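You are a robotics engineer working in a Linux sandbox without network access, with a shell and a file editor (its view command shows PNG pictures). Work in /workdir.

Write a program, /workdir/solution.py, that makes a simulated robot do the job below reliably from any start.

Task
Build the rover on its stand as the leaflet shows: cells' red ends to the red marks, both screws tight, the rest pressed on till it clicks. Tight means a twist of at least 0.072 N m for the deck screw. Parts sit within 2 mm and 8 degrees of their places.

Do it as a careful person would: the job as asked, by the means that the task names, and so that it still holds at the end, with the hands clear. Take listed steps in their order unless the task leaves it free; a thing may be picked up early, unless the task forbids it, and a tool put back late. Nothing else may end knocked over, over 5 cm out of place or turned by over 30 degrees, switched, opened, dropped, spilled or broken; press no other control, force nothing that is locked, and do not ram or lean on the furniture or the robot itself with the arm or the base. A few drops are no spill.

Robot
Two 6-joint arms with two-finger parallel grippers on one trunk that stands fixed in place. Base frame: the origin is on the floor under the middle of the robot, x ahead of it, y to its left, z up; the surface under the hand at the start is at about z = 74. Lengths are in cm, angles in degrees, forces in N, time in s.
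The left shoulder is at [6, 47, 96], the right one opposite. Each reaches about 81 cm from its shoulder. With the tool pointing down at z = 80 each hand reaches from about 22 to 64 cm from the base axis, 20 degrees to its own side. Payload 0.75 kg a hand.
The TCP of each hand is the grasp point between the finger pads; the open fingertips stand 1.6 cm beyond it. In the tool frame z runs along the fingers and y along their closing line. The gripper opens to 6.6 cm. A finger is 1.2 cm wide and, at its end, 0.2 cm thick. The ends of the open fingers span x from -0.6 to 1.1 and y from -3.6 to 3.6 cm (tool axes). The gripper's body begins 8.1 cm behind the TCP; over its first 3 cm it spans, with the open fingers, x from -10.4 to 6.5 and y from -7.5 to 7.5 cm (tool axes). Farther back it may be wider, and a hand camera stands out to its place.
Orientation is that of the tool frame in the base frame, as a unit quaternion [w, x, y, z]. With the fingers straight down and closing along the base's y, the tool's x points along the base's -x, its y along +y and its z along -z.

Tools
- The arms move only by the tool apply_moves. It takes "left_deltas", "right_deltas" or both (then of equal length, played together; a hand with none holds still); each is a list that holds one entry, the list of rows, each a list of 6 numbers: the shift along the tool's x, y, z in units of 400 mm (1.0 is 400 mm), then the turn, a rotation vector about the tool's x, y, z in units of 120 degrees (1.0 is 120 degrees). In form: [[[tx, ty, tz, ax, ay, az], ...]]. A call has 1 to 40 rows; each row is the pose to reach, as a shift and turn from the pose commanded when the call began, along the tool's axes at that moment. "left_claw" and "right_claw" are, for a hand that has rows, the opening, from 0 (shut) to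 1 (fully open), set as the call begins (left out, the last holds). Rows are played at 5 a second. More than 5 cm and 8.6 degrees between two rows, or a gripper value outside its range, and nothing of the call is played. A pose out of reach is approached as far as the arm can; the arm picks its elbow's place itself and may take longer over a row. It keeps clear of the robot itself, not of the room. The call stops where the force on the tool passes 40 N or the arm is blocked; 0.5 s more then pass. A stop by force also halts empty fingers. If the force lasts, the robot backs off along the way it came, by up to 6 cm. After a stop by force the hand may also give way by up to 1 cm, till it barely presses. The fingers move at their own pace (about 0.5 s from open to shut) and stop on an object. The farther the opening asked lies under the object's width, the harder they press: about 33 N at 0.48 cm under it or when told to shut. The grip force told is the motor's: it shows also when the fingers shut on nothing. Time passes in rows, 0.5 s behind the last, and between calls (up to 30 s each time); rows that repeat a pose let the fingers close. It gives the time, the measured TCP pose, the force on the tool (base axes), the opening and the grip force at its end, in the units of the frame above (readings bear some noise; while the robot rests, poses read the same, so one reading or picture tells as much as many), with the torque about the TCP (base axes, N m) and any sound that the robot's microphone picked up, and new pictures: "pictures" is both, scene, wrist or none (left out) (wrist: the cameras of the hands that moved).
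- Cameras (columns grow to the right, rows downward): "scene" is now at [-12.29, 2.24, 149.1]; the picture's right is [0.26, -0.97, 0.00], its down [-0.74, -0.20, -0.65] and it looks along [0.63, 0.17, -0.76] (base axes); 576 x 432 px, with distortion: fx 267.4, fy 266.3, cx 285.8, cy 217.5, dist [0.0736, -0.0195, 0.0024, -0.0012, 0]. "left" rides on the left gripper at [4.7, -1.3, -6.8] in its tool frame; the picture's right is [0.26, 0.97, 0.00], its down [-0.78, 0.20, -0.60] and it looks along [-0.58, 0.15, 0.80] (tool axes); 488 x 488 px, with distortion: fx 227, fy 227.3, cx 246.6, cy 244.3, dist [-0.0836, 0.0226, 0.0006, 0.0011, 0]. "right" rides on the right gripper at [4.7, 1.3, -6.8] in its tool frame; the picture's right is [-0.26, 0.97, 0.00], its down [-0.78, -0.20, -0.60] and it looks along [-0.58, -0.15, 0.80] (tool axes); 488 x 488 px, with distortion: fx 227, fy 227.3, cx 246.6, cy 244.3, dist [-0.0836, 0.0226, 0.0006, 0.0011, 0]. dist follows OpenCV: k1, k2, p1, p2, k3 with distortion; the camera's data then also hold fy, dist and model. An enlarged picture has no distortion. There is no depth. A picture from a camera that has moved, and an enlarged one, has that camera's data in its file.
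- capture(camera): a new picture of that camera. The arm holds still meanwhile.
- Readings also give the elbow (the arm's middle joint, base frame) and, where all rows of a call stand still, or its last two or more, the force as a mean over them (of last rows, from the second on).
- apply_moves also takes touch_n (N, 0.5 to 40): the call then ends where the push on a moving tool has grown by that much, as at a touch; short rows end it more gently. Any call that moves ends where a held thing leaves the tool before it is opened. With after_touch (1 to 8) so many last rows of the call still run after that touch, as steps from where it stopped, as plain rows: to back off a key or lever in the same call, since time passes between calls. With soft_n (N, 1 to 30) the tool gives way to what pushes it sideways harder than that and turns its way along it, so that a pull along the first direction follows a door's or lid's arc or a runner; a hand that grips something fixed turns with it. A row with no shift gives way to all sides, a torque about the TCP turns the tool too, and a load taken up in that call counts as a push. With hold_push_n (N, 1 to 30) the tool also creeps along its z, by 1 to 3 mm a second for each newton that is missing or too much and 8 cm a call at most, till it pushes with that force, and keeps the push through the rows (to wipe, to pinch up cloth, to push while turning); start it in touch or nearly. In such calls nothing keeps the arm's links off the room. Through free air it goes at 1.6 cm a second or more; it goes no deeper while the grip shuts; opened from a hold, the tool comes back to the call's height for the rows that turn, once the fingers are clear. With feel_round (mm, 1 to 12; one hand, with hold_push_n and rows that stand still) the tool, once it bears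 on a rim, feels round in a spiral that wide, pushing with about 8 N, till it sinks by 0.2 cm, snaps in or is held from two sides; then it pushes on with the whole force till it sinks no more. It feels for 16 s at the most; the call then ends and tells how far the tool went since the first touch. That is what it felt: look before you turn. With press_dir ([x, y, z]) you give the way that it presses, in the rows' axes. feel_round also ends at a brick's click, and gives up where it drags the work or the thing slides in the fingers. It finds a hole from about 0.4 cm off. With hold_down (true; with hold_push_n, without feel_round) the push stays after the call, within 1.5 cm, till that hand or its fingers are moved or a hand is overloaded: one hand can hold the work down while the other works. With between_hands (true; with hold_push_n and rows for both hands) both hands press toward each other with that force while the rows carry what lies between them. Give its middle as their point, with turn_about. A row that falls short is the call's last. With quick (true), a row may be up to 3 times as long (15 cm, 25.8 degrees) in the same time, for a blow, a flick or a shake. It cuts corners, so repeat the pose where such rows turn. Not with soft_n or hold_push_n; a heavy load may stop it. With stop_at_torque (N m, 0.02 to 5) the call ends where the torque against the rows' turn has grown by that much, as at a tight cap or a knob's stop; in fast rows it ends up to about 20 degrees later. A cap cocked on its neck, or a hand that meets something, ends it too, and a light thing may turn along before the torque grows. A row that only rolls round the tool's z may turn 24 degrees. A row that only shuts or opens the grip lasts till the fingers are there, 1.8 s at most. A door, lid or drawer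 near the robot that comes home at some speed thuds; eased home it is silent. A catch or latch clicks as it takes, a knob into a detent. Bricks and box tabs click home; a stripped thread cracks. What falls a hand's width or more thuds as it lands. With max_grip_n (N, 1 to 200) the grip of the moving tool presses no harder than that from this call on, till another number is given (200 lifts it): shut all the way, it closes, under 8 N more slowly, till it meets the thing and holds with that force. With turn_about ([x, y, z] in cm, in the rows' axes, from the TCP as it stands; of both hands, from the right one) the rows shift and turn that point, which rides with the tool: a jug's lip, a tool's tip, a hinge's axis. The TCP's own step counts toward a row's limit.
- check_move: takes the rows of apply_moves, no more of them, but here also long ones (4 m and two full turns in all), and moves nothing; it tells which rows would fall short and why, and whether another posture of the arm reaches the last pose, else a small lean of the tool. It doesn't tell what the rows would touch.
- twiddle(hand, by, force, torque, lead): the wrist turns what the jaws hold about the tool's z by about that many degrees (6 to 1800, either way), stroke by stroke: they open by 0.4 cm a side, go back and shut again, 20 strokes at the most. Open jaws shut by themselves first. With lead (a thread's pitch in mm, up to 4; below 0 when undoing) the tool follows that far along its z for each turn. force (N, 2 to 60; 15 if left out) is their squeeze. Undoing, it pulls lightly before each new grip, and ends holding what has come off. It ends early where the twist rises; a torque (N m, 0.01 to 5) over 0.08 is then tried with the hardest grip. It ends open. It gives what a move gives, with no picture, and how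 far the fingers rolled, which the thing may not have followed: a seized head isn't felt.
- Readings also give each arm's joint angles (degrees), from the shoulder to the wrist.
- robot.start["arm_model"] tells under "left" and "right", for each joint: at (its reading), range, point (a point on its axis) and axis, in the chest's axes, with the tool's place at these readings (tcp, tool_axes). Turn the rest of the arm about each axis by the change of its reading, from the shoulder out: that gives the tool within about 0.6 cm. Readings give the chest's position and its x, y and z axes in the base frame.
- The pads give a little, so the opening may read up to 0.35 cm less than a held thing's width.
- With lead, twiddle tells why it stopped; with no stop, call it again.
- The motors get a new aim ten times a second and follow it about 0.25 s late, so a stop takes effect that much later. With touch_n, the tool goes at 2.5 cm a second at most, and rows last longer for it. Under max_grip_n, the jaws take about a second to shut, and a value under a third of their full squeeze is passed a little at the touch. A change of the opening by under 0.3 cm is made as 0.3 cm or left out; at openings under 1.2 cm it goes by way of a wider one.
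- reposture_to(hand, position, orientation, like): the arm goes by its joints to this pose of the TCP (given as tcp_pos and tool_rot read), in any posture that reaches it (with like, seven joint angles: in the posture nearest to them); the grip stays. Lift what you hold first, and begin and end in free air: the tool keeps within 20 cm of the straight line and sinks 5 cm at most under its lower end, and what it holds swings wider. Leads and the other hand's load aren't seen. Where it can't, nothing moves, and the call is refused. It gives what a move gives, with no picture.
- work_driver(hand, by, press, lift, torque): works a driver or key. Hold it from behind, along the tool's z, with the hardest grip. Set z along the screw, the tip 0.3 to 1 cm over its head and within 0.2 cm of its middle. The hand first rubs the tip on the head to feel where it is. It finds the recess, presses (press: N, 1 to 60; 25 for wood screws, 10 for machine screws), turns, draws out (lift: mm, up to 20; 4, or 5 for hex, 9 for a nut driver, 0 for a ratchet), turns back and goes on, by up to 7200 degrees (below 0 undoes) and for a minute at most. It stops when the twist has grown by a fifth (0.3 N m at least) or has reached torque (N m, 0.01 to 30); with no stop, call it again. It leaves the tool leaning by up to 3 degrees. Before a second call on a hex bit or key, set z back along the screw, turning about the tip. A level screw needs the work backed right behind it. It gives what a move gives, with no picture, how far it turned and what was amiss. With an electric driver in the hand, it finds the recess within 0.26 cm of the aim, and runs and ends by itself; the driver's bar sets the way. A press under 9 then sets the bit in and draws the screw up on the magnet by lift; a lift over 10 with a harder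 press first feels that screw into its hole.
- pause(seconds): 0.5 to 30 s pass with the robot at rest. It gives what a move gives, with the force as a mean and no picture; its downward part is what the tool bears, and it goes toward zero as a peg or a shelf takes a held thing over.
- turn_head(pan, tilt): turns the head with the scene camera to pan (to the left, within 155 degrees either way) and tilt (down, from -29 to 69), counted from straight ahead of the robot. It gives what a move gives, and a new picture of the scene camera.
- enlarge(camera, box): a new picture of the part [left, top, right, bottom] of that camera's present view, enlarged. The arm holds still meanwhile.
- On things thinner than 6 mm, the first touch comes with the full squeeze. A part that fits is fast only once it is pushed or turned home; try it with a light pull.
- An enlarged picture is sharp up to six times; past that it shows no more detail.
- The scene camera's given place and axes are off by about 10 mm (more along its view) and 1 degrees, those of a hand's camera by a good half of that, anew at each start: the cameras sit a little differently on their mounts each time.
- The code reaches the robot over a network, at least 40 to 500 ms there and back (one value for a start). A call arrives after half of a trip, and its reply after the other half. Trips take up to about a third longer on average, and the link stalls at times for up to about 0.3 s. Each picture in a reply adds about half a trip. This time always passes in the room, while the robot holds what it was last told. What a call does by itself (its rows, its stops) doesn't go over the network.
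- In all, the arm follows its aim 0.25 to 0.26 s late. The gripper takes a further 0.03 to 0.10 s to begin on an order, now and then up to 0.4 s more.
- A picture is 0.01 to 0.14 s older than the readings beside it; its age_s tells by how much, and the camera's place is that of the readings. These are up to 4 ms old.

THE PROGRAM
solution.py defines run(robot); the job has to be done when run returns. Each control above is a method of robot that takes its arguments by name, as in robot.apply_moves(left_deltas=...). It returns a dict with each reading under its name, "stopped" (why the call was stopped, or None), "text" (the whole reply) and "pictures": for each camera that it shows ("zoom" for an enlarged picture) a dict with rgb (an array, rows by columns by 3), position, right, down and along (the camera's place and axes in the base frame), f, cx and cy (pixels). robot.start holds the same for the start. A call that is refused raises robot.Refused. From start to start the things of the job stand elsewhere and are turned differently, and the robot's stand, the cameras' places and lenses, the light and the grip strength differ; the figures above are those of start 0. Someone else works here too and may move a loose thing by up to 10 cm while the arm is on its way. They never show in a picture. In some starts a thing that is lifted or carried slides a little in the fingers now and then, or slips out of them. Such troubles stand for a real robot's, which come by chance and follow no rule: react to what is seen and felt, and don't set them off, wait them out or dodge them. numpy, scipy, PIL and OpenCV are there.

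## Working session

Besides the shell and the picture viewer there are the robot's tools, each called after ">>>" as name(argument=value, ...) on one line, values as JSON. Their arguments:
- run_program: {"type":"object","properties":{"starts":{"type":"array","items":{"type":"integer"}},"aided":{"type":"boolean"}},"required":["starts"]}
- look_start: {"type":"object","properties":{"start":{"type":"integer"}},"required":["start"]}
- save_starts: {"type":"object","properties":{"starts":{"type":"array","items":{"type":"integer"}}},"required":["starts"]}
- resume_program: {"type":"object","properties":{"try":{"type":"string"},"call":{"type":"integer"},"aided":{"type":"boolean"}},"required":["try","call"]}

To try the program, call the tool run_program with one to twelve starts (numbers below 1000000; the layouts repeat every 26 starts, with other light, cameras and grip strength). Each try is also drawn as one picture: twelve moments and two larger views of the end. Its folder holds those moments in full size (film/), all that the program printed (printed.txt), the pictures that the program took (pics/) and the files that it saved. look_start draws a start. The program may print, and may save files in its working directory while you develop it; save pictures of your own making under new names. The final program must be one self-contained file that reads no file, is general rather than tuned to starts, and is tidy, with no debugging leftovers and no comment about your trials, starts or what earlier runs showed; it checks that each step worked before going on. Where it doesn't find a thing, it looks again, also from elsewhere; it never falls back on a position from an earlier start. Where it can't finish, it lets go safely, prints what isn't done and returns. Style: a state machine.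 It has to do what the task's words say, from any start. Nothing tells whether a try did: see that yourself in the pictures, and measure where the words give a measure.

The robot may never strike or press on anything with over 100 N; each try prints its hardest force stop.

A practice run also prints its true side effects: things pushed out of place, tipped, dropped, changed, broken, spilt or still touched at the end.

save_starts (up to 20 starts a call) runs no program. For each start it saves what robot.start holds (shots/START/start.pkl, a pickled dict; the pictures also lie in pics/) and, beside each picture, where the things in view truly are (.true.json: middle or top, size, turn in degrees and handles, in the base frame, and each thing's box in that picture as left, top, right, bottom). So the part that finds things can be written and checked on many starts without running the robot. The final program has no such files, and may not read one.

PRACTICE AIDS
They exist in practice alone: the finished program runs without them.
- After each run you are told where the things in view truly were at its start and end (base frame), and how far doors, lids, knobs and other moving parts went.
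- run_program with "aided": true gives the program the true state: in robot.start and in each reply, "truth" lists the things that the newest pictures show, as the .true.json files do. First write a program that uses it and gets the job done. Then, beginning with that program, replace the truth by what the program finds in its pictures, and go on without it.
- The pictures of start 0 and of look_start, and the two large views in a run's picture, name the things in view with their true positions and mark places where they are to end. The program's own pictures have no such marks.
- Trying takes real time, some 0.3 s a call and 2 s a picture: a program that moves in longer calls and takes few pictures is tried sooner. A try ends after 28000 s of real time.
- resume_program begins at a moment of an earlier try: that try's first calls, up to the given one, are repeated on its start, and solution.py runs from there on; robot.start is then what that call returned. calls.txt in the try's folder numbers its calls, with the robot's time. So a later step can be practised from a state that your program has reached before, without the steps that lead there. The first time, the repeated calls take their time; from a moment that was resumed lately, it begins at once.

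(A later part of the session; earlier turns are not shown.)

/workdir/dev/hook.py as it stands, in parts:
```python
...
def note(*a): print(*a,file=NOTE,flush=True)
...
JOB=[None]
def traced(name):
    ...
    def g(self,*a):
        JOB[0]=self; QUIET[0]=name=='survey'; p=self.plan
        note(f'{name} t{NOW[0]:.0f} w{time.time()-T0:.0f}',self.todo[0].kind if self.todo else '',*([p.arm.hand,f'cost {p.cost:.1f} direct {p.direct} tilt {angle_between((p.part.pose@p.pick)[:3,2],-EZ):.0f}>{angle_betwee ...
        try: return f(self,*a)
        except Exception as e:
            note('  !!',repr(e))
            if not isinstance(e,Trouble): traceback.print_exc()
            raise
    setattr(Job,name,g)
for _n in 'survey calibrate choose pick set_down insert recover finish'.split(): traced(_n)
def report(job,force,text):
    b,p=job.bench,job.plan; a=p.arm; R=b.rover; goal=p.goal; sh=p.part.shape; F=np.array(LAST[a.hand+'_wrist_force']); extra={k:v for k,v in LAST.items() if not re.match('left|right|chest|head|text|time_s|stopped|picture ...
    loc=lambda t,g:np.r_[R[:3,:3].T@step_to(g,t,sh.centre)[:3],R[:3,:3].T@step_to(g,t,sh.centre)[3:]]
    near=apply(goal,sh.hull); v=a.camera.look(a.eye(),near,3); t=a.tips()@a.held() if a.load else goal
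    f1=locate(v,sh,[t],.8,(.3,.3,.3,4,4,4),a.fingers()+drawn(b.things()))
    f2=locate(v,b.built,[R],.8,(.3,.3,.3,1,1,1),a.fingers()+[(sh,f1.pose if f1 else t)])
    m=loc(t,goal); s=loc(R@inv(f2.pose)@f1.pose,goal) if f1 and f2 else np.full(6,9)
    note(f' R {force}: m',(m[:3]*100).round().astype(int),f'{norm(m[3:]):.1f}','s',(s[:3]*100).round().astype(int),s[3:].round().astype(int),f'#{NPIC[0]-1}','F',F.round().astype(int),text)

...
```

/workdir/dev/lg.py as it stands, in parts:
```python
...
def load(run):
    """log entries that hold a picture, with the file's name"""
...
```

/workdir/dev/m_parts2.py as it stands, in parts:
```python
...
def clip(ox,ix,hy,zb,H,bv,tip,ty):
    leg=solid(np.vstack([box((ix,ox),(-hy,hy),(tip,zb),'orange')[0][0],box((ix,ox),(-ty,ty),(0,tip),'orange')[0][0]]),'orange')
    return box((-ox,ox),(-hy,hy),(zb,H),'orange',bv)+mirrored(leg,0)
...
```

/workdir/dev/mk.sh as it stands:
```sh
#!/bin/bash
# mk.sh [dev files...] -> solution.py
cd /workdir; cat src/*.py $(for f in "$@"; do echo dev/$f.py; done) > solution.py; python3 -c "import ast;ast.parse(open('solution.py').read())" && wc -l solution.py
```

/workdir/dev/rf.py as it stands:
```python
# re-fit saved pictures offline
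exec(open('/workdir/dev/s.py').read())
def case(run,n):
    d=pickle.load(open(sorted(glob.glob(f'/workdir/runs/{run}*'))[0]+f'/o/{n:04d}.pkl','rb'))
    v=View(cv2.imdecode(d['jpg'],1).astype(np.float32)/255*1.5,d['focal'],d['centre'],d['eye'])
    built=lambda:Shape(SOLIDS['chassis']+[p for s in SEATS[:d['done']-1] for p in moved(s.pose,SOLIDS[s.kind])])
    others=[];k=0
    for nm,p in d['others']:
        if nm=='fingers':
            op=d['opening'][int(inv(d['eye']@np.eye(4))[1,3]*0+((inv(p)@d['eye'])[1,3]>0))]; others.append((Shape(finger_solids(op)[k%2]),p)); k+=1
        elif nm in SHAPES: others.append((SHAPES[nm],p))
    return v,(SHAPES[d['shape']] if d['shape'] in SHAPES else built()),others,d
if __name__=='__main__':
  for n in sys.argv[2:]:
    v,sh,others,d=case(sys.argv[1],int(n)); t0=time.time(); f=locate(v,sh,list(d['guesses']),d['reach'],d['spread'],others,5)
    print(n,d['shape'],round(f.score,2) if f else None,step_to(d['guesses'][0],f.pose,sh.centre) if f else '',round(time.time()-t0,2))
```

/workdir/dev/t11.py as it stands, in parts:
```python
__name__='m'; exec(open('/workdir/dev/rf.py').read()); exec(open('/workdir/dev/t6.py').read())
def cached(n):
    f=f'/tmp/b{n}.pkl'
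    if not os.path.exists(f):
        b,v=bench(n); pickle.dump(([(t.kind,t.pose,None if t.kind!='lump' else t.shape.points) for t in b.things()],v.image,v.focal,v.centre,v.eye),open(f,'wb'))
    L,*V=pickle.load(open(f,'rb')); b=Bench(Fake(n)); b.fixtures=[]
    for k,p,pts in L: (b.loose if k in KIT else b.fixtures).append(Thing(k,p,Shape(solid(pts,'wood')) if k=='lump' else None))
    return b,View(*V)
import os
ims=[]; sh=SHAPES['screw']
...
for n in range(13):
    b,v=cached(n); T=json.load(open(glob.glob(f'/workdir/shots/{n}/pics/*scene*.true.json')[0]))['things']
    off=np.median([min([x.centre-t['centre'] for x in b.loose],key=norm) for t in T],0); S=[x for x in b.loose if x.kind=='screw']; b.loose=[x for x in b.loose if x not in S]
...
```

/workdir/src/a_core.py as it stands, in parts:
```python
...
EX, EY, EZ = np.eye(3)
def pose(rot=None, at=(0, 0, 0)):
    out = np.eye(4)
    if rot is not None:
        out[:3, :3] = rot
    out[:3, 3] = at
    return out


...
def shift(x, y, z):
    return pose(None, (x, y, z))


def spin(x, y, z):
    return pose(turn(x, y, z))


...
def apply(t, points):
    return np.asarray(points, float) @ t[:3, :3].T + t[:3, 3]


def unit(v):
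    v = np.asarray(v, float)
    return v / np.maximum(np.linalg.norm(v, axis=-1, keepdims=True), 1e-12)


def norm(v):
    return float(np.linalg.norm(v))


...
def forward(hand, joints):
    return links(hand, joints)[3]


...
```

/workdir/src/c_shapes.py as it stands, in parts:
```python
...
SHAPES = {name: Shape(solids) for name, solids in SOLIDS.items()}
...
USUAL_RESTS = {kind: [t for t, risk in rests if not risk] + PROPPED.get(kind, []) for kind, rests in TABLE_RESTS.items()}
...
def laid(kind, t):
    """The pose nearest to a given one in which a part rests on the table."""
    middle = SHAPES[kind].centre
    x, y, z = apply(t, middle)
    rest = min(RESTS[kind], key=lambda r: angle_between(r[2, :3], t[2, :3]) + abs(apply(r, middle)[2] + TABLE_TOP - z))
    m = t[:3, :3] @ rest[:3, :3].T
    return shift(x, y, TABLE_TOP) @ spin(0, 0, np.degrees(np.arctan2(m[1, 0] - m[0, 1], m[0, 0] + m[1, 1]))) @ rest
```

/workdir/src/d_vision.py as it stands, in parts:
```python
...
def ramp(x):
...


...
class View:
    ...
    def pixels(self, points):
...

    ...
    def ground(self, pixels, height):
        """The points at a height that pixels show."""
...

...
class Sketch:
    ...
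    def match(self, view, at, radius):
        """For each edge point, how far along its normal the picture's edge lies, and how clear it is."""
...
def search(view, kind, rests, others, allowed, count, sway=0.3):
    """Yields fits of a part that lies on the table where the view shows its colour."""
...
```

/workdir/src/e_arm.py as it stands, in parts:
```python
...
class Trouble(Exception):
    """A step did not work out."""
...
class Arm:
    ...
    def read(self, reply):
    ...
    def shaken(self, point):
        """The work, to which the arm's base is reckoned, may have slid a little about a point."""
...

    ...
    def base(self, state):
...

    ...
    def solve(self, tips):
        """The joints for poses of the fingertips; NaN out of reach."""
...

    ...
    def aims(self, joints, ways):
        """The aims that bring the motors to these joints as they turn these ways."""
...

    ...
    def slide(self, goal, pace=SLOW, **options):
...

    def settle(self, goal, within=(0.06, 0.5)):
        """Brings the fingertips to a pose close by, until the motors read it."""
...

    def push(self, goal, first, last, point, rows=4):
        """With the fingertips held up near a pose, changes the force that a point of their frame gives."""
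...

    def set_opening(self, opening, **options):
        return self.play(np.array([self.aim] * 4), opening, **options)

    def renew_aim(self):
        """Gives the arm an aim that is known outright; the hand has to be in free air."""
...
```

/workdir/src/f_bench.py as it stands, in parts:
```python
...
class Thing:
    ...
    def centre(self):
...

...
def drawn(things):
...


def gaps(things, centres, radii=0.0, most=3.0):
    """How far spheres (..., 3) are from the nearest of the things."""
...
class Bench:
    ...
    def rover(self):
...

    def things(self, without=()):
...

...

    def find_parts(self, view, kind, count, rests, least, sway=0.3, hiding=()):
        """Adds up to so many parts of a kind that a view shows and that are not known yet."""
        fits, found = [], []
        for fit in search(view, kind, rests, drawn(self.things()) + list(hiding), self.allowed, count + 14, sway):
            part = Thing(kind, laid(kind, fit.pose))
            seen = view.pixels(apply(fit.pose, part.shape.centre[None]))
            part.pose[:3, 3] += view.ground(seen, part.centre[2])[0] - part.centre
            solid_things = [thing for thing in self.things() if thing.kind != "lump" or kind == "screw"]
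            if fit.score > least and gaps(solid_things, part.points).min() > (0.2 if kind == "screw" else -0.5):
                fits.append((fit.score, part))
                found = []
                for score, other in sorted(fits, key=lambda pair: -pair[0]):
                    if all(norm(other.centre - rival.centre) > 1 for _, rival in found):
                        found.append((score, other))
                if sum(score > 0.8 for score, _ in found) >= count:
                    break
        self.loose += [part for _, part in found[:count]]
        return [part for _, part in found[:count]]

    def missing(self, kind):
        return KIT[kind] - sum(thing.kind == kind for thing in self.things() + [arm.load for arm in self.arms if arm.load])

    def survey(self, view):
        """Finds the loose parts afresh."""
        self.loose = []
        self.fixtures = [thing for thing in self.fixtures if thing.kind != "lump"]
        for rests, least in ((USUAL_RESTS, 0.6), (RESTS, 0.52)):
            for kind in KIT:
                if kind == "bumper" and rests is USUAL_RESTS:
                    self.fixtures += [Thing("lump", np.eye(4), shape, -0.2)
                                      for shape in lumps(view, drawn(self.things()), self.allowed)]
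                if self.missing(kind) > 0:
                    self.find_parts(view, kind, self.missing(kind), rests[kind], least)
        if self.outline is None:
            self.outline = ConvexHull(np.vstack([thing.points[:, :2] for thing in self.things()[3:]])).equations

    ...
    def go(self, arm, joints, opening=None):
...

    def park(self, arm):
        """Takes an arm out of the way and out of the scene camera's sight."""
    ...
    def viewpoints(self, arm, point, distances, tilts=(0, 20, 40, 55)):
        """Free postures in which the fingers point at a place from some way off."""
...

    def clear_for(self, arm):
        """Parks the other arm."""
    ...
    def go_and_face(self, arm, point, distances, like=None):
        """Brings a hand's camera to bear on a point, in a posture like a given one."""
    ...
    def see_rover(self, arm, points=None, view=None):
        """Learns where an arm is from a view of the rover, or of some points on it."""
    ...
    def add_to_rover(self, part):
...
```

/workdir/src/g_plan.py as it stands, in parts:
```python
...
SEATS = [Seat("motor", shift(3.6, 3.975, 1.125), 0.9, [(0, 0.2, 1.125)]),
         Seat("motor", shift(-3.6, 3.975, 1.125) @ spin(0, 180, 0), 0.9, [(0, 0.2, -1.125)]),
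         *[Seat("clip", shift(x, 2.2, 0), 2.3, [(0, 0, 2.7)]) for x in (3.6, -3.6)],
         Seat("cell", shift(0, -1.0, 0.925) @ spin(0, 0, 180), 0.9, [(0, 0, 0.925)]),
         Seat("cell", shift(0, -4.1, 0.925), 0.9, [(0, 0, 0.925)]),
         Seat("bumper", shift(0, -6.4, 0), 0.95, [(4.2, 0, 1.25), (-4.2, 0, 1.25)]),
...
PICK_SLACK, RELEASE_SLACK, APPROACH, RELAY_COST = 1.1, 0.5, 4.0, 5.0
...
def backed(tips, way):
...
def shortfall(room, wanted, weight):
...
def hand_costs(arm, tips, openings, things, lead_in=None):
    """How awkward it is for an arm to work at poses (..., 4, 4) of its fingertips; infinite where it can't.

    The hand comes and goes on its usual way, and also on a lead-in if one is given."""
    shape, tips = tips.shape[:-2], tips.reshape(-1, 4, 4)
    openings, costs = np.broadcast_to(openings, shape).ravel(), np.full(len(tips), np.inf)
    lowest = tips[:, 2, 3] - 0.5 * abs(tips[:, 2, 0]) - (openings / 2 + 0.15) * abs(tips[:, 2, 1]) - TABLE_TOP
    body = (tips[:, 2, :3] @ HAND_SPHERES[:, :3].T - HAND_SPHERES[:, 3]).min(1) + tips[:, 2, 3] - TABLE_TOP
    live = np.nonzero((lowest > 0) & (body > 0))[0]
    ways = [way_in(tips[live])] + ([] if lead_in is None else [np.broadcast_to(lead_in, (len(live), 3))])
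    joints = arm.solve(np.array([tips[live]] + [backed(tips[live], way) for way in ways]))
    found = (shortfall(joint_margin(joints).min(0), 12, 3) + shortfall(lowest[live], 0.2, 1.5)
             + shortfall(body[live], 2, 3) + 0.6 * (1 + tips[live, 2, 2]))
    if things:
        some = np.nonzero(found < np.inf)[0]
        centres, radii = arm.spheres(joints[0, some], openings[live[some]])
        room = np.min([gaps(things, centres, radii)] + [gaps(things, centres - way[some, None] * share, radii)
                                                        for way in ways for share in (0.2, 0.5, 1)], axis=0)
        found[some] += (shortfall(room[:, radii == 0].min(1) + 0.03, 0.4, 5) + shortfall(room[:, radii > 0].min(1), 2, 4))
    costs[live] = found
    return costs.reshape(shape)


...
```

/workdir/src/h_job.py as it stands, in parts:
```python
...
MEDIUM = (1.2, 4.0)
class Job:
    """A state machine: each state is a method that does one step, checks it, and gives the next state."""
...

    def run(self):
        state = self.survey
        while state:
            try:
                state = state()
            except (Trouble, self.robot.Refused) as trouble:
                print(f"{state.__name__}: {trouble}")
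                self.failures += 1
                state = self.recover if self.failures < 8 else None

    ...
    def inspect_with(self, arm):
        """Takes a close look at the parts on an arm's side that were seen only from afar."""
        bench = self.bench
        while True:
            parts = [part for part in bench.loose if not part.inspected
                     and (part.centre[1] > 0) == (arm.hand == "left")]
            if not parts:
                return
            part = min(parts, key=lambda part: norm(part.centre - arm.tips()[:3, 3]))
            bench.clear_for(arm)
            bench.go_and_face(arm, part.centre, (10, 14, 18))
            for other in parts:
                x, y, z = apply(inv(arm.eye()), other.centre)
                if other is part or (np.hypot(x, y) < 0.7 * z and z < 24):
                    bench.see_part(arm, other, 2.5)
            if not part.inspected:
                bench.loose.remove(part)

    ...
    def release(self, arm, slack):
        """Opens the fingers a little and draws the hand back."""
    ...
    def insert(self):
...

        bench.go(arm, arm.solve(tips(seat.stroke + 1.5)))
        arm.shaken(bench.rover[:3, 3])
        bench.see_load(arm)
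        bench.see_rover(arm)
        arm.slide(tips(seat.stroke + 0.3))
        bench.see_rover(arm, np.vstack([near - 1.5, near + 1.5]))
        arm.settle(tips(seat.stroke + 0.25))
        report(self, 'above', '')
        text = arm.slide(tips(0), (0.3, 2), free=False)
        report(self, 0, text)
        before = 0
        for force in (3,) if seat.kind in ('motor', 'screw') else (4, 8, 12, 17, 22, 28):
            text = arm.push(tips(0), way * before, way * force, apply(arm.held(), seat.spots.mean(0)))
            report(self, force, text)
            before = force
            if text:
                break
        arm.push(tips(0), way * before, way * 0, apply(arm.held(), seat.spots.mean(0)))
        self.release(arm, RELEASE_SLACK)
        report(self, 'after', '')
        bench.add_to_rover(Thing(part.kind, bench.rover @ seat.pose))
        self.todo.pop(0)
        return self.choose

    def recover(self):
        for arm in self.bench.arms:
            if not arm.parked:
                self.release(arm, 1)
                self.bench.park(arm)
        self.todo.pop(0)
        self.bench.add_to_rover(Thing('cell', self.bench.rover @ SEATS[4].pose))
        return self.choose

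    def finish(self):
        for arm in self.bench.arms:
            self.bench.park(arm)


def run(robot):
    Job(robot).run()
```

```bash
cd /workdir && python3 - <<'EOF'
import re
p='src/f_bench.py'; s=open(p).read()
old=s[s.index('    def find_parts('):s.index('    def missing(')]
new='''    def candidates(self, view, kind, count, rests, least, hiding=()):
        """Up to so many parts of a kind that a view shows and that are not known yet, the likeliest first."""
        small = kind == "screw"
        solid_things = [thing for thing in self.things() if thing.kind != "lump" or small]
        fits, found = [], []

        def allowed(places):
            return self.allowed(places) & (gaps(solid_things, places) > (0.9 if small else -9))

        for fit in search(view, kind, rests, drawn(self.things()) + list(hiding), allowed, count + 14):
            part = Thing(kind, laid(kind, fit.pose))
            seen = view.pixels(apply(fit.pose, part.shape.centre[None]))
            part.pose[:3, 3] += view.ground(seen, part.centre[2])[0] - part.centre
            if fit.score > least and gaps(solid_things, part.points).min() > (0.5 if small else -0.5):
                fits.append((fit.score, part))
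                found = []
                for score, other in sorted(fits, key=lambda pair: -pair[0]):
                    if all(norm(other.centre - rival.centre) > 1 for _, rival in found):
                        found.append((score, other))
                if not small and sum(score > 0.8 for score, _ in found) >= count:
                    break
        return [part for _, part in found[:count]]

'''
s=s.replace(old,new).replace("self.find_parts(view, kind, self.missing(kind), rests[kind], least)","self.loose += self.candidates(view, kind, self.missing(kind), rests[kind], least)")
open(p,'w').write(s)
EOF
cat > dev/t12.py <<'EOF'
__name__='m'; import os
exec(open('/workdir/dev/rf.py').read()); exec(open('/workdir/dev/t6.py').read())
src=open('/workdir/dev/t11.py').read(); exec(src[src.index('def cached'):src.index('import os')])
for n in range(13):
    b,v=cached(n); T=json.load(open(glob.glob(f'/workdir/shots/{n}/pics/*scene*.true.json')[0]))['things']
    off=np.median([min([x.centre-t['centre'] for x in b.loose],key=norm) for t in T],0); b.loose=[x for x in b.loose if x.kind!='screw']
    tr=[t['centre']+off for t in T if 'screw' in t['name']]
    print(n,len(tr),[('T' if any(norm(p.centre[:2]-t[:2])<1.7 for t in tr) else '?',p.centre[:2].round().tolist()) for p in b.candidates(v,'screw',4,USUAL_RESTS['screw'],.55)])
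EOF
python3 dev/t12.py; ls runs/003_start0 runs/004_start0 v | head -60; head -5 runs/015_start1/calls.txt
```

```text
0 2 [('?', [79.0, 70.0]), ('T', [27.0, -8.0]), ('T', [21.0, -3.0])]
1 2 [('T', [58.0, -11.0]), ('T', [38.0, -18.0])]
2 1 [('?', [57.0, -14.0]), ('T', [35.0, -34.0])]
3 2 [('?', [69.0, -49.0]), ('T', [33.0, -23.0]), ('T', [37.0, -34.0])]
4 2 [('T', [60.0, -7.0]), ('T', [36.0, -19.0])]
5 2 [('T', [45.0, -36.0]), ('T', [29.0, -52.0])]
6 2 [('T', [32.0, -23.0]), ('T', [29.0, 3.0])]
7 2 [('T', [49.0, -13.0]), ('T', [59.0, -13.0])]
8 2 [('T', [34.0, -34.0]), ('T', [53.0, -7.0])]
9 1 [('?', [52.0, -38.0]), ('?', [61.0, -26.0]), ('T', [34.0, -31.0])]
10 1 [('?', [65.0, -20.0]), ('T', [49.0, -17.0])]
11 1 [('T', [37.0, -27.0]), ('?', [64.0, -9.0])]
12 2 [('T', [62.0, -9.0]), ('T', [40.0, -6.0])]
runs/003_start0:
calls.txt
film
film.png
pics
printed.txt
solution.py

runs/004_start0:
calls.txt
film
film.png
log.pkl
pics
printed.txt
solution.py

v:
a.png
b.png
c.png
st.png
1 3.4 s apply_moves
2 4.2 s reposture_to
3 7.8 s apply_moves
4 8.6 s reposture_to
5 9.8 s turn_head
```

```bash
cd /workdir && python3 - <<'EOF'
p='src/e_arm.py'; s=open(p).read()
s=s.replace('''    def set_opening(self''','''    def feel(self, way, force, width):
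        """Feels round for a fit in a spiral of a width (mm), then pushes home. Gives what was heard."""
        direction = (self.base(self.state) @ self.aim)[:3, :3].T @ way
        reply = self.robot.apply_moves(**{self.hand + "_deltas": [[[0] * 6] * 3]}, hold_push_n=force, feel_round=width,
                                       press_dir=direction.tolist())
        self.read(reply)
        self.aim, self.in_step = forward(self.hand, self.aims(self.joints, np.zeros(6))), False
        return str(reply.get("heard") or "")

    def set_opening(self''')
open(p,'w').write(s)

p='src/g_plan.py'; s=open(p).read()
s=s.replace('''+ shortfall(body[live], 2, 3) + 0.6 * (1 + tips[live, 2, 2]))''','''+ shortfall(body[live], 2, 3) + 0.6 * (1 + tips[live, 2, 2])
             + 4 * ramp((0.8 - tips[live, 2, :3] @ unit(arm.mount[:3, 3])) / 0.5) ** 2)''')
s+='''

def poke_pose(bench, point, way, favourite):
    """An arm and a pose of its shut fingertips with which to press on a point of the rover."""
    facing = pose(Rotation.align_vectors([way], [EZ])[0].as_matrix(), point)
    tilts, tips = [], []
    for tilt, lean, roll in itertools.product((0, 12, 24, 36, 48), range(0, 360, 30), range(0, 360, 30)):
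        t = facing @ spin(0, 0, lean) @ spin(0, tilt, 0) @ spin(0, 0, roll)
        tips.append(t @ shift(-np.clip(3 * way @ t[:3, 0], -0.5, 0.5), 0, 0))
        tilts.append(tilt)
    tips, sideways = np.array(tips), 3 * abs(np.array(tips)[:, :3, 1] @ way)
    costs = np.array([hand_costs(arm, backed(tips, 0.45 * way), 0, bench.things(), 2 * way) + (arm is not favourite)
                      for arm in bench.arms]) + np.square(tilts) / 600 + sideways
    if costs.min() == np.inf:
        raise Trouble("there is no way to press on the part")
    side, best = np.unravel_index(costs.argmin(), costs.shape)
    return bench.arms[side], tips[best]
'''
open(p,'w').write(s)

p='src/h_job.py'; s=open(p).read()
old=s[s.index("        report(self, 'above', '')"):s.index("    def finish(")]
new='''        report(self, 'above', '')
        text = arm.slide(tips(0.2), (0.3, 2), free=False)
        report(self, 0, text)
        text = arm.feel(way, 6 if seat.kind in ('motor', 'screw') else 22, 4)
        report(self, 'feel', text)
        self.clicked = bool(text)
        self.release(arm, RELEASE_SLACK)
        arm.renew_aim()
        report(self, 'after', '')
        bench.add_to_rover(Thing(part.kind, bench.rover @ seat.pose))
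        return self.poke if not text and seat.kind != 'screw' else self.next

    def poke(self):
        bench, seat, arm = self.bench, self.todo[0], self.plan.arm
        way = bench.rover[:3, :3] @ seat.way
        for spot in apply(bench.rover @ seat.pose, seat.spots):
            arm, tips = poke_pose(bench, spot, way, arm)
            bench.clear_for(arm)
            bench.go(arm, arm.solve(backed(tips, 2 * way)), 0)
            arm.shaken(bench.rover[:3, 3])
            bench.see_rover(arm)
            arm.settle(backed(tips, 0.8 * way), (0.1, 1))
            arm.slide(tips, (0.3, 2), free=False)
            before = 0
            for force in (4, 10, 16, 22):
                heard = arm.push(tips, way * before, way * force, np.zeros(3))
                note('  poke', arm.hand, force, bench.rover[:3, :3].T @ (arm.tips() - tips)[:3, 3], np.array(LAST[arm.hand + '_wrist_force']), heard)
                before = force
                if heard:
                    break
            arm.push(tips, way * before, way * 0, np.zeros(3))
            arm.slide(backed(tips, 2.5 * way), MEDIUM)
        return self.next

    def next(self):
        self.todo.pop(0)
        return self.choose

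    def recover(self):
        for arm in self.bench.arms:
            if not arm.parked:
                self.release(arm, 1)
                self.bench.park(arm)
        return self.next

'''
s=s.replace(old,new)
s=s.replace('''    def run(self):
        state = self.survey
''','''    def run(self, state=None):
        state = state or self.survey
''')
s=s.replace('''            bench.go_and_face(arm, part.centre, (10, 14, 18))
''','''            if len(bench.viewpoints(arm, part.centre, (10, 14, 18))):
                bench.go_and_face(arm, part.centre, (10, 14, 18))
''')
open(p,'w').write(s)

p='dev/hook.py'; s=open(p).read()
s=s.replace("        JOB[0]=self; QUIET","        if name=='choose': checkpoint(self)\n        JOB[0]=self; QUIET")
s=s.replace("'survey calibrate choose pick set_down insert recover finish'.split(): traced(_n)","'survey calibrate choose hunt pick carry set_down insert check poke take_driver drive return_driver recover finish'.split():\n    if hasattr(Job,_n): traced(_n)")
s=s.replace("F=np.array(LAST[a.hand+'_wrist_force']);","F=np.array(LAST[a.hand+'_wrist_force']); txt=LAST['text'];")
s=s.replace("F.round().astype(int),text)","F.round().astype(int),text,brief(txt) if force=='feel' else '')")
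s+='''
import sys,types,glob,io
def brief(t): return ' | '.join(l for l in t.split('\\n') if not re.match('(left|right)_|chest|head|time_s',l))
class Proxy:
    def __init__(s,r): s.r=r; s.start=r.start; s.Refused=r.Refused
    def __getattr__(s,n):
        f=getattr(s.r,n)
        def g(**k):
            CALLS[0]+=1; r=f(**k)
            if 'time_s' in r: NOW[0]=r['time_s']
            return r
        return g
ROBOT=[None]
class Pk(pickle.Pickler):
    def persistent_id(s,o):
        if isinstance(o,Proxy): return ('robot',0)
        if isinstance(o,type) and globals().get(o.__name__) is o and o.__module__==__name__: return ('class',o.__name__)
        if isinstance(o,Shape): return next((('shape',k) for k,v in SHAPES.items() if v is o),None)
        if isinstance(o,Seat): return ('seat',SEATS.index(o))
        if isinstance(o,Plan): return ('none',0)
class Up(pickle.Unpickler):
    def persistent_load(s,p): return {'robot':lambda k:ROBOT[0],'class':lambda k:globals()[k],'shape':lambda k:SHAPES[k],'seat':lambda k:SEATS[k],'none':lambda k:None}[p[0]](p[1])
def checkpoint(job):
    with open(f'ck_{NOW[0]:.1f}.pkl','wb') as f: Pk(f).dump((job,CALLS[0],NOW[0],[a.reading for a in job.bench.arms]))
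    note('CK call',CALLS[0])
def start_number():
    m=re.search(r'start(\\d+)',os.getcwd()); return int(m.group(1)) if m else -1
def get_job(robot):
    "a fresh job, or the one saved at the moment that is resumed"
    ROBOT[0]=Proxy(robot)
    if robot.start['time_s']<1: return Job(ROBOT[0]),False
    fs=sorted(glob.glob(f'/workdir/runs/*_start{start_number()}*/ck_*.pkl'),key=lambda f:abs(float(f.split('ck_')[1][:-4])-robot.start['time_s']))
    job,CALLS[0],NOW[0],_=Up(open(fs[0],'rb')).load(); note('resumed',fs[0],robot.start['time_s'],[a.reading[:3,3]-robot.start.get(a.hand+'_tcp_pos',0) for a in job.bench.arms])
    for k,v in Job(Fresh(job)).__dict__.items(): job.__dict__.setdefault(k,v)
    JOB[0]=job; return job,True
class Fresh:
    def __init__(s,job): s.start=pickle.load(open('/workdir/shots/0/start.pkl','rb'))
def run(robot):
    job,resumed=get_job(robot); job.run(job.choose if resumed else None)
'''
open(p,'w').write(s)
EOF
cat > dev/e9.py <<'EOF'
def run(robot):
    job,resumed=get_job(robot); n=start_number()
    pick={0:[7,8,9],3:[0,2,16,6,4],4:[7,10,11,12,13,14],7:[7,12,15,13,10,11]}[n]
    job.todo=[SEATS[k] for k in pick]; note(os.getcwd()); job.run()
EOF
dev/mk.sh hook e9
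```

```text
2041 solution.py
```

>>> run_program(starts=[0,3,4,7])

```text
start 0: the program ran to its end; ended at 319 s after 155 calls; force stops 0; side effects: none; picture: runs/018_start0/film.png
truly, at the start (base frame, cm): gear motor middle [32.2, 27.4, 75.1], turned -171.0 degrees; gear motor middle [39.6, 2.3, 75.1], turned 159.0 degrees; battery cell middle [41.0, 26.0, 74.9], turned -168.0 degrees; battery cell middle [50.4, 44.7, 74.9], turned 89.0 degrees; rover deck middle [43.3, -8.3, 76.0], turned -85.0 degrees; motor clip middle [28.3, 0.4, 74.6], turned 22.0 degrees; motor clip middle [51.9, 8.1, 74.6], turned -146.0 degrees; front bumper middle [44.9, 46.8, 74.8], turned -106.0 degrees; deck screw middle [22.5, -2.2, 74.3], turned -131.0 degrees; deck screw middle [28.7, -6.8, 74.3], turned -122.0 degrees; rover controller middle [44.0, 36.2, 74.8], turned -58.0 degrees; motor shield middle [61.7, 41.8, 74.9], turned -172.0 degrees; sonar sensor middle [51.5, 15.6, 74.7], turned 140.0 degrees; lamp dome middle [52.3, -22.1, 74.6], turned 103.0 degrees; lamp dome middle [56.0, -12.6, 74.6], turned 141.0 degrees; rover antenna middle [36.9, 51.7, 74.8], turned -56.0 degrees
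truly, at the end (base frame, cm): gear motor middle [32.2, 27.4, 75.1], turned -171.0 degrees; gear motor middle [39.6, 2.3, 75.1], turned 159.0 degrees; battery cell middle [41.0, 26.0, 74.9], turned -168.0 degrees; battery cell middle [50.4, 44.7, 74.9], turned 89.0 degrees; rover deck middle [37.7, 14.6, 81.2], turned -95.0 degrees; motor clip middle [28.3, 0.4, 74.6], turned 22.0 degrees; motor clip middle [51.9, 8.1, 74.6], turned -146.0 degrees; front bumper middle [44.9, 46.8, 74.8], turned -106.0 degrees; deck screw middle [34.1, -10.9, 74.3], turned 21.0 degrees; rover controller middle [44.0, 36.2, 74.8], turned -58.0 degrees; motor shield middle [61.7, 41.8, 74.9], turned -172.0 degrees; sonar sensor middle [51.5, 15.6, 74.7], turned 140.0 degrees; lamp dome middle [52.3, -22.1, 74.6], turned 103.0 degrees; lamp dome middle [56.0, -12.6, 74.6], turned 141.0 degrees; rover antenna middle [36.9, 51.7, 74.8], turned -56.0 degrees; rover wheel middle [50.0, 26.0, 77.0], turned -176.0 degrees
pick: the grip on the screw is 0.0 wide, not 0.9
pick: the screw is not where it was

start 3: the program ran to its end; ended at 623 s after 265 calls; force stops 2, the hardest at 40 N; side effects: none; picture: runs/018_start3/film.png
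truly, at the start (base frame, cm): gear motor middle [35.0, -3.4, 75.1], turned 161.0 degrees; gear motor middle [35.8, -15.5, 75.1], turned -177.0 degrees; battery cell middle [35.3, 15.3, 74.9], turned -166.0 degrees; battery cell middle [63.8, 29.5, 74.9], turned 37.0 degrees; rover deck middle [48.9, -27.1, 75.7], turned -90.0 degrees; motor clip middle [54.9, 25.3, 74.6], turned -140.0 degrees; motor clip middle [44.9, -18.6, 74.6], turned 54.0 degrees; front bumper middle [54.4, 16.6, 74.8], turned 31.0 degrees; deck screw middle [35.3, -32.8, 74.4], turned -46.0 degrees; deck screw middle [31.1, -21.3, 74.3], turned -120.0 degrees; rover controller middle [36.6, 28.5, 74.8], turned 150.0 degrees; motor shield middle [48.0, 31.0, 74.9], turned -137.0 degrees; sonar sensor middle [64.9, 16.5, 74.7], turned 67.0 degrees; lamp dome middle [51.6, -14.9, 74.6], turned -34.0 degrees; lamp dome middle [47.8, -37.7, 74.6], turned 23.0 degrees; rover antenna middle [61.5, 1.4, 74.8], turned -41.0 degrees
truly, at the end (base frame, cm): gear motor middle [34.0, 3.4, 75.1], turned 174.0 degrees; gear motor middle [48.2, -19.9, 75.6], turned -3.0 degrees; battery cell middle [35.3, 15.3, 74.9], turned -166.0 degrees; battery cell middle [63.8, 29.5, 74.9], turned 37.0 degrees; rover deck middle [49.0, -27.4, 75.7], turned -91.0 degrees; motor clip middle [54.9, 25.3, 74.6], turned -140.0 degrees; motor clip middle [42.7, -23.0, 75.1], turned 67.0 degrees; front bumper middle [40.5, -6.1, 77.7], turned -90.0 degrees; deck screw middle [35.3, -32.8, 74.4], turned -46.0 degrees; deck screw middle [31.1, -21.3, 74.3], turned -120.0 degrees; rover controller middle [36.6, 28.5, 74.8], turned 150.0 degrees; motor shield middle [48.0, 31.0, 74.9], turned -137.0 degrees; sonar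 sensor middle [64.9, 16.5, 74.7], turned 67.0 degrees; lamp dome middle [50.9, -16.0, 74.7], turned -124.0 degrees; lamp dome middle [47.8, -37.7, 74.6], turned 23.0 degrees; rover antenna middle [61.5, 1.4, 74.8], turned -41.0 degrees
poke: the right arm was stopped: stopped in row 8 (right hand): the force on the tool passed its limit at 40 N (the readings are from after the stop); the commanded pose is now the measured one
pick: the left arm did not get where it was sent
recover: the left arm did not get where it was sent
recover: the left arm did not get where it was sent
recover: the left arm did not get where it was sent
recover: the left arm did not get where it was sent
recover: the left arm did not get where it was sent
recover: the left arm did not get where it was sent

start 4: the program ran to its end; ended at 649 s after 298 calls; force stops 0; side effects: none; picture: runs/018_start4/film.png
truly, at the start (base frame, cm): gear motor middle [40.6, 26.4, 75.1], turned -176.0 degrees; gear motor middle [47.2, 1.3, 75.1], turned -165.0 degrees; battery cell middle [33.9, 38.2, 74.9], turned -11.0 degrees; battery cell middle [33.1, 30.6, 74.9], turned -103.0 degrees; rover deck middle [45.8, -7.6, 76.0], turned -82.0 degrees; motor clip middle [53.8, 25.3, 74.6], turned 168.0 degrees; motor clip middle [35.5, 12.5, 74.6], turned -74.0 degrees; front bumper middle [59.8, 49.2, 74.8], turned 137.0 degrees; deck screw middle [35.2, -21.3, 74.4], turned 2.0 degrees; deck screw middle [59.3, -9.2, 74.3], turned -61.0 degrees; rover controller middle [33.5, 46.2, 74.8], turned 1.0 degrees; motor shield middle [64.9, 32.6, 74.9], turned 72.0 degrees; sonar sensor middle [61.7, 24.9, 74.7], turned 97.0 degrees; lamp dome middle [61.9, -2.1, 74.6], turned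 1.0 degrees; rover antenna middle [34.9, 21.1, 74.8], turned -156.0 degrees; rover wheel middle [53.3, 31.9, 77.0], turned 171.0 degrees
truly, at the end (base frame, cm): gear motor middle [40.6, 26.4, 75.1], turned -176.0 degrees; gear motor middle [47.2, 1.3, 75.1], turned -165.0 degrees; battery cell middle [33.9, 38.2, 74.9], turned -11.0 degrees; battery cell middle [33.1, 30.6, 74.9], turned -103.0 degrees; rover deck middle [33.6, 47.0, 76.4], turned -179.0 degrees; motor clip middle [53.8, 25.3, 74.6], turned 168.0 degrees; motor clip middle [35.5, 12.5, 74.6], turned -74.0 degrees; front bumper middle [59.8, 49.2, 74.8], turned 137.0 degrees; deck screw middle [35.2, -21.3, 74.4], turned 2.0 degrees; deck screw middle [59.3, -9.2, 74.3], turned -61.0 degrees; rover controller middle [33.5, 46.2, 74.8], turned 1.0 degrees; motor shield middle [50.4, 13.9, 77.7], turned 93.0 degrees; sonar sensor middle [53.8, 42.7, 74.7], turned -140.0 degrees; lamp dome middle [43.2, 12.4, 77.8], turned -105.0 degrees; rover antenna middle [55.1, 17.8, 77.9], turned -67.0 degrees; rover wheel middle [53.3, 31.9, 77.0], turned 171.0 degrees
pick: the controller is not where it was
poke: there is no free way for the left arm
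pick: the sonar is not in the fingers

start 7: the program ran to its end; ended at 690 s after 318 calls; force stops 0; side effects: none; picture: runs/018_start7/film.png
truly, at the start (base frame, cm): gear motor middle [43.7, 22.7, 75.1], turned -176.0 degrees; gear motor middle [30.1, 2.9, 75.1], turned 154.0 degrees; battery cell middle [34.0, 26.3, 74.9], turned 178.0 degrees; battery cell middle [29.2, 43.6, 74.9], turned 89.0 degrees; rover deck middle [39.6, -11.0, 75.8], turned -88.0 degrees; motor clip middle [30.9, 20.3, 74.6], turned -63.0 degrees; motor clip middle [27.9, -23.3, 74.6], turned 33.0 degrees; front bumper middle [63.3, 38.1, 74.8], turned 87.0 degrees; deck screw middle [50.3, -13.1, 74.3], turned -96.0 degrees; deck screw middle [59.7, -13.0, 74.4], turned -119.0 degrees; rover controller middle [49.2, 44.2, 74.8], turned 159.0 degrees; motor shield middle [64.1, 48.4, 74.9], turned -115.0 degrees; sonar sensor middle [29.3, 13.0, 74.7], turned 50.0 degrees; lamp dome middle [34.4, -29.5, 74.6], turned -116.0 degrees; rover antenna middle [51.5, 34.5, 74.8], turned -138.0 degrees; rover wheel middle [54.0, 19.2, 77.0], turned 176.0 degrees
truly, at the end (base frame, cm): gear motor middle [42.8, 21.9, 75.6], turned 169.0 degrees; gear motor middle [30.1, 2.9, 75.1], turned 154.0 degrees; battery cell middle [34.0, 26.3, 74.9], turned 178.0 degrees; battery cell middle [29.2, 43.6, 74.9], turned 89.0 degrees; rover deck middle [44.4, -1.2, 74.8], turned -85.0 degrees; motor clip middle [30.9, 20.3, 74.6], turned -63.0 degrees; motor clip middle [27.9, -23.3, 74.6], turned 33.0 degrees; front bumper middle [63.3, 38.1, 74.8], turned 87.0 degrees; deck screw middle [50.3, -13.1, 74.3], turned -96.0 degrees; rover controller middle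 [43.8, 7.6, 79.0], turned -89.0 degrees; motor shield middle [43.0, 8.1, 79.8], turned -92.0 degrees; sonar sensor middle [40.4, 9.0, 78.6], turned -89.0 degrees; lamp dome middle [44.6, 10.4, 77.4], turned 78.0 degrees; lamp dome middle [34.4, -29.5, 74.6], turned -116.0 degrees; rover antenna middle [47.8, 7.7, 79.6], turned 92.0 degrees; rover wheel middle [54.0, 19.2, 77.0], turned 176.0 degrees
insert: the left arm was stopped: stopped in row 10 (left hand): the held thing left the tool; the commanded pose is now the measured one
```

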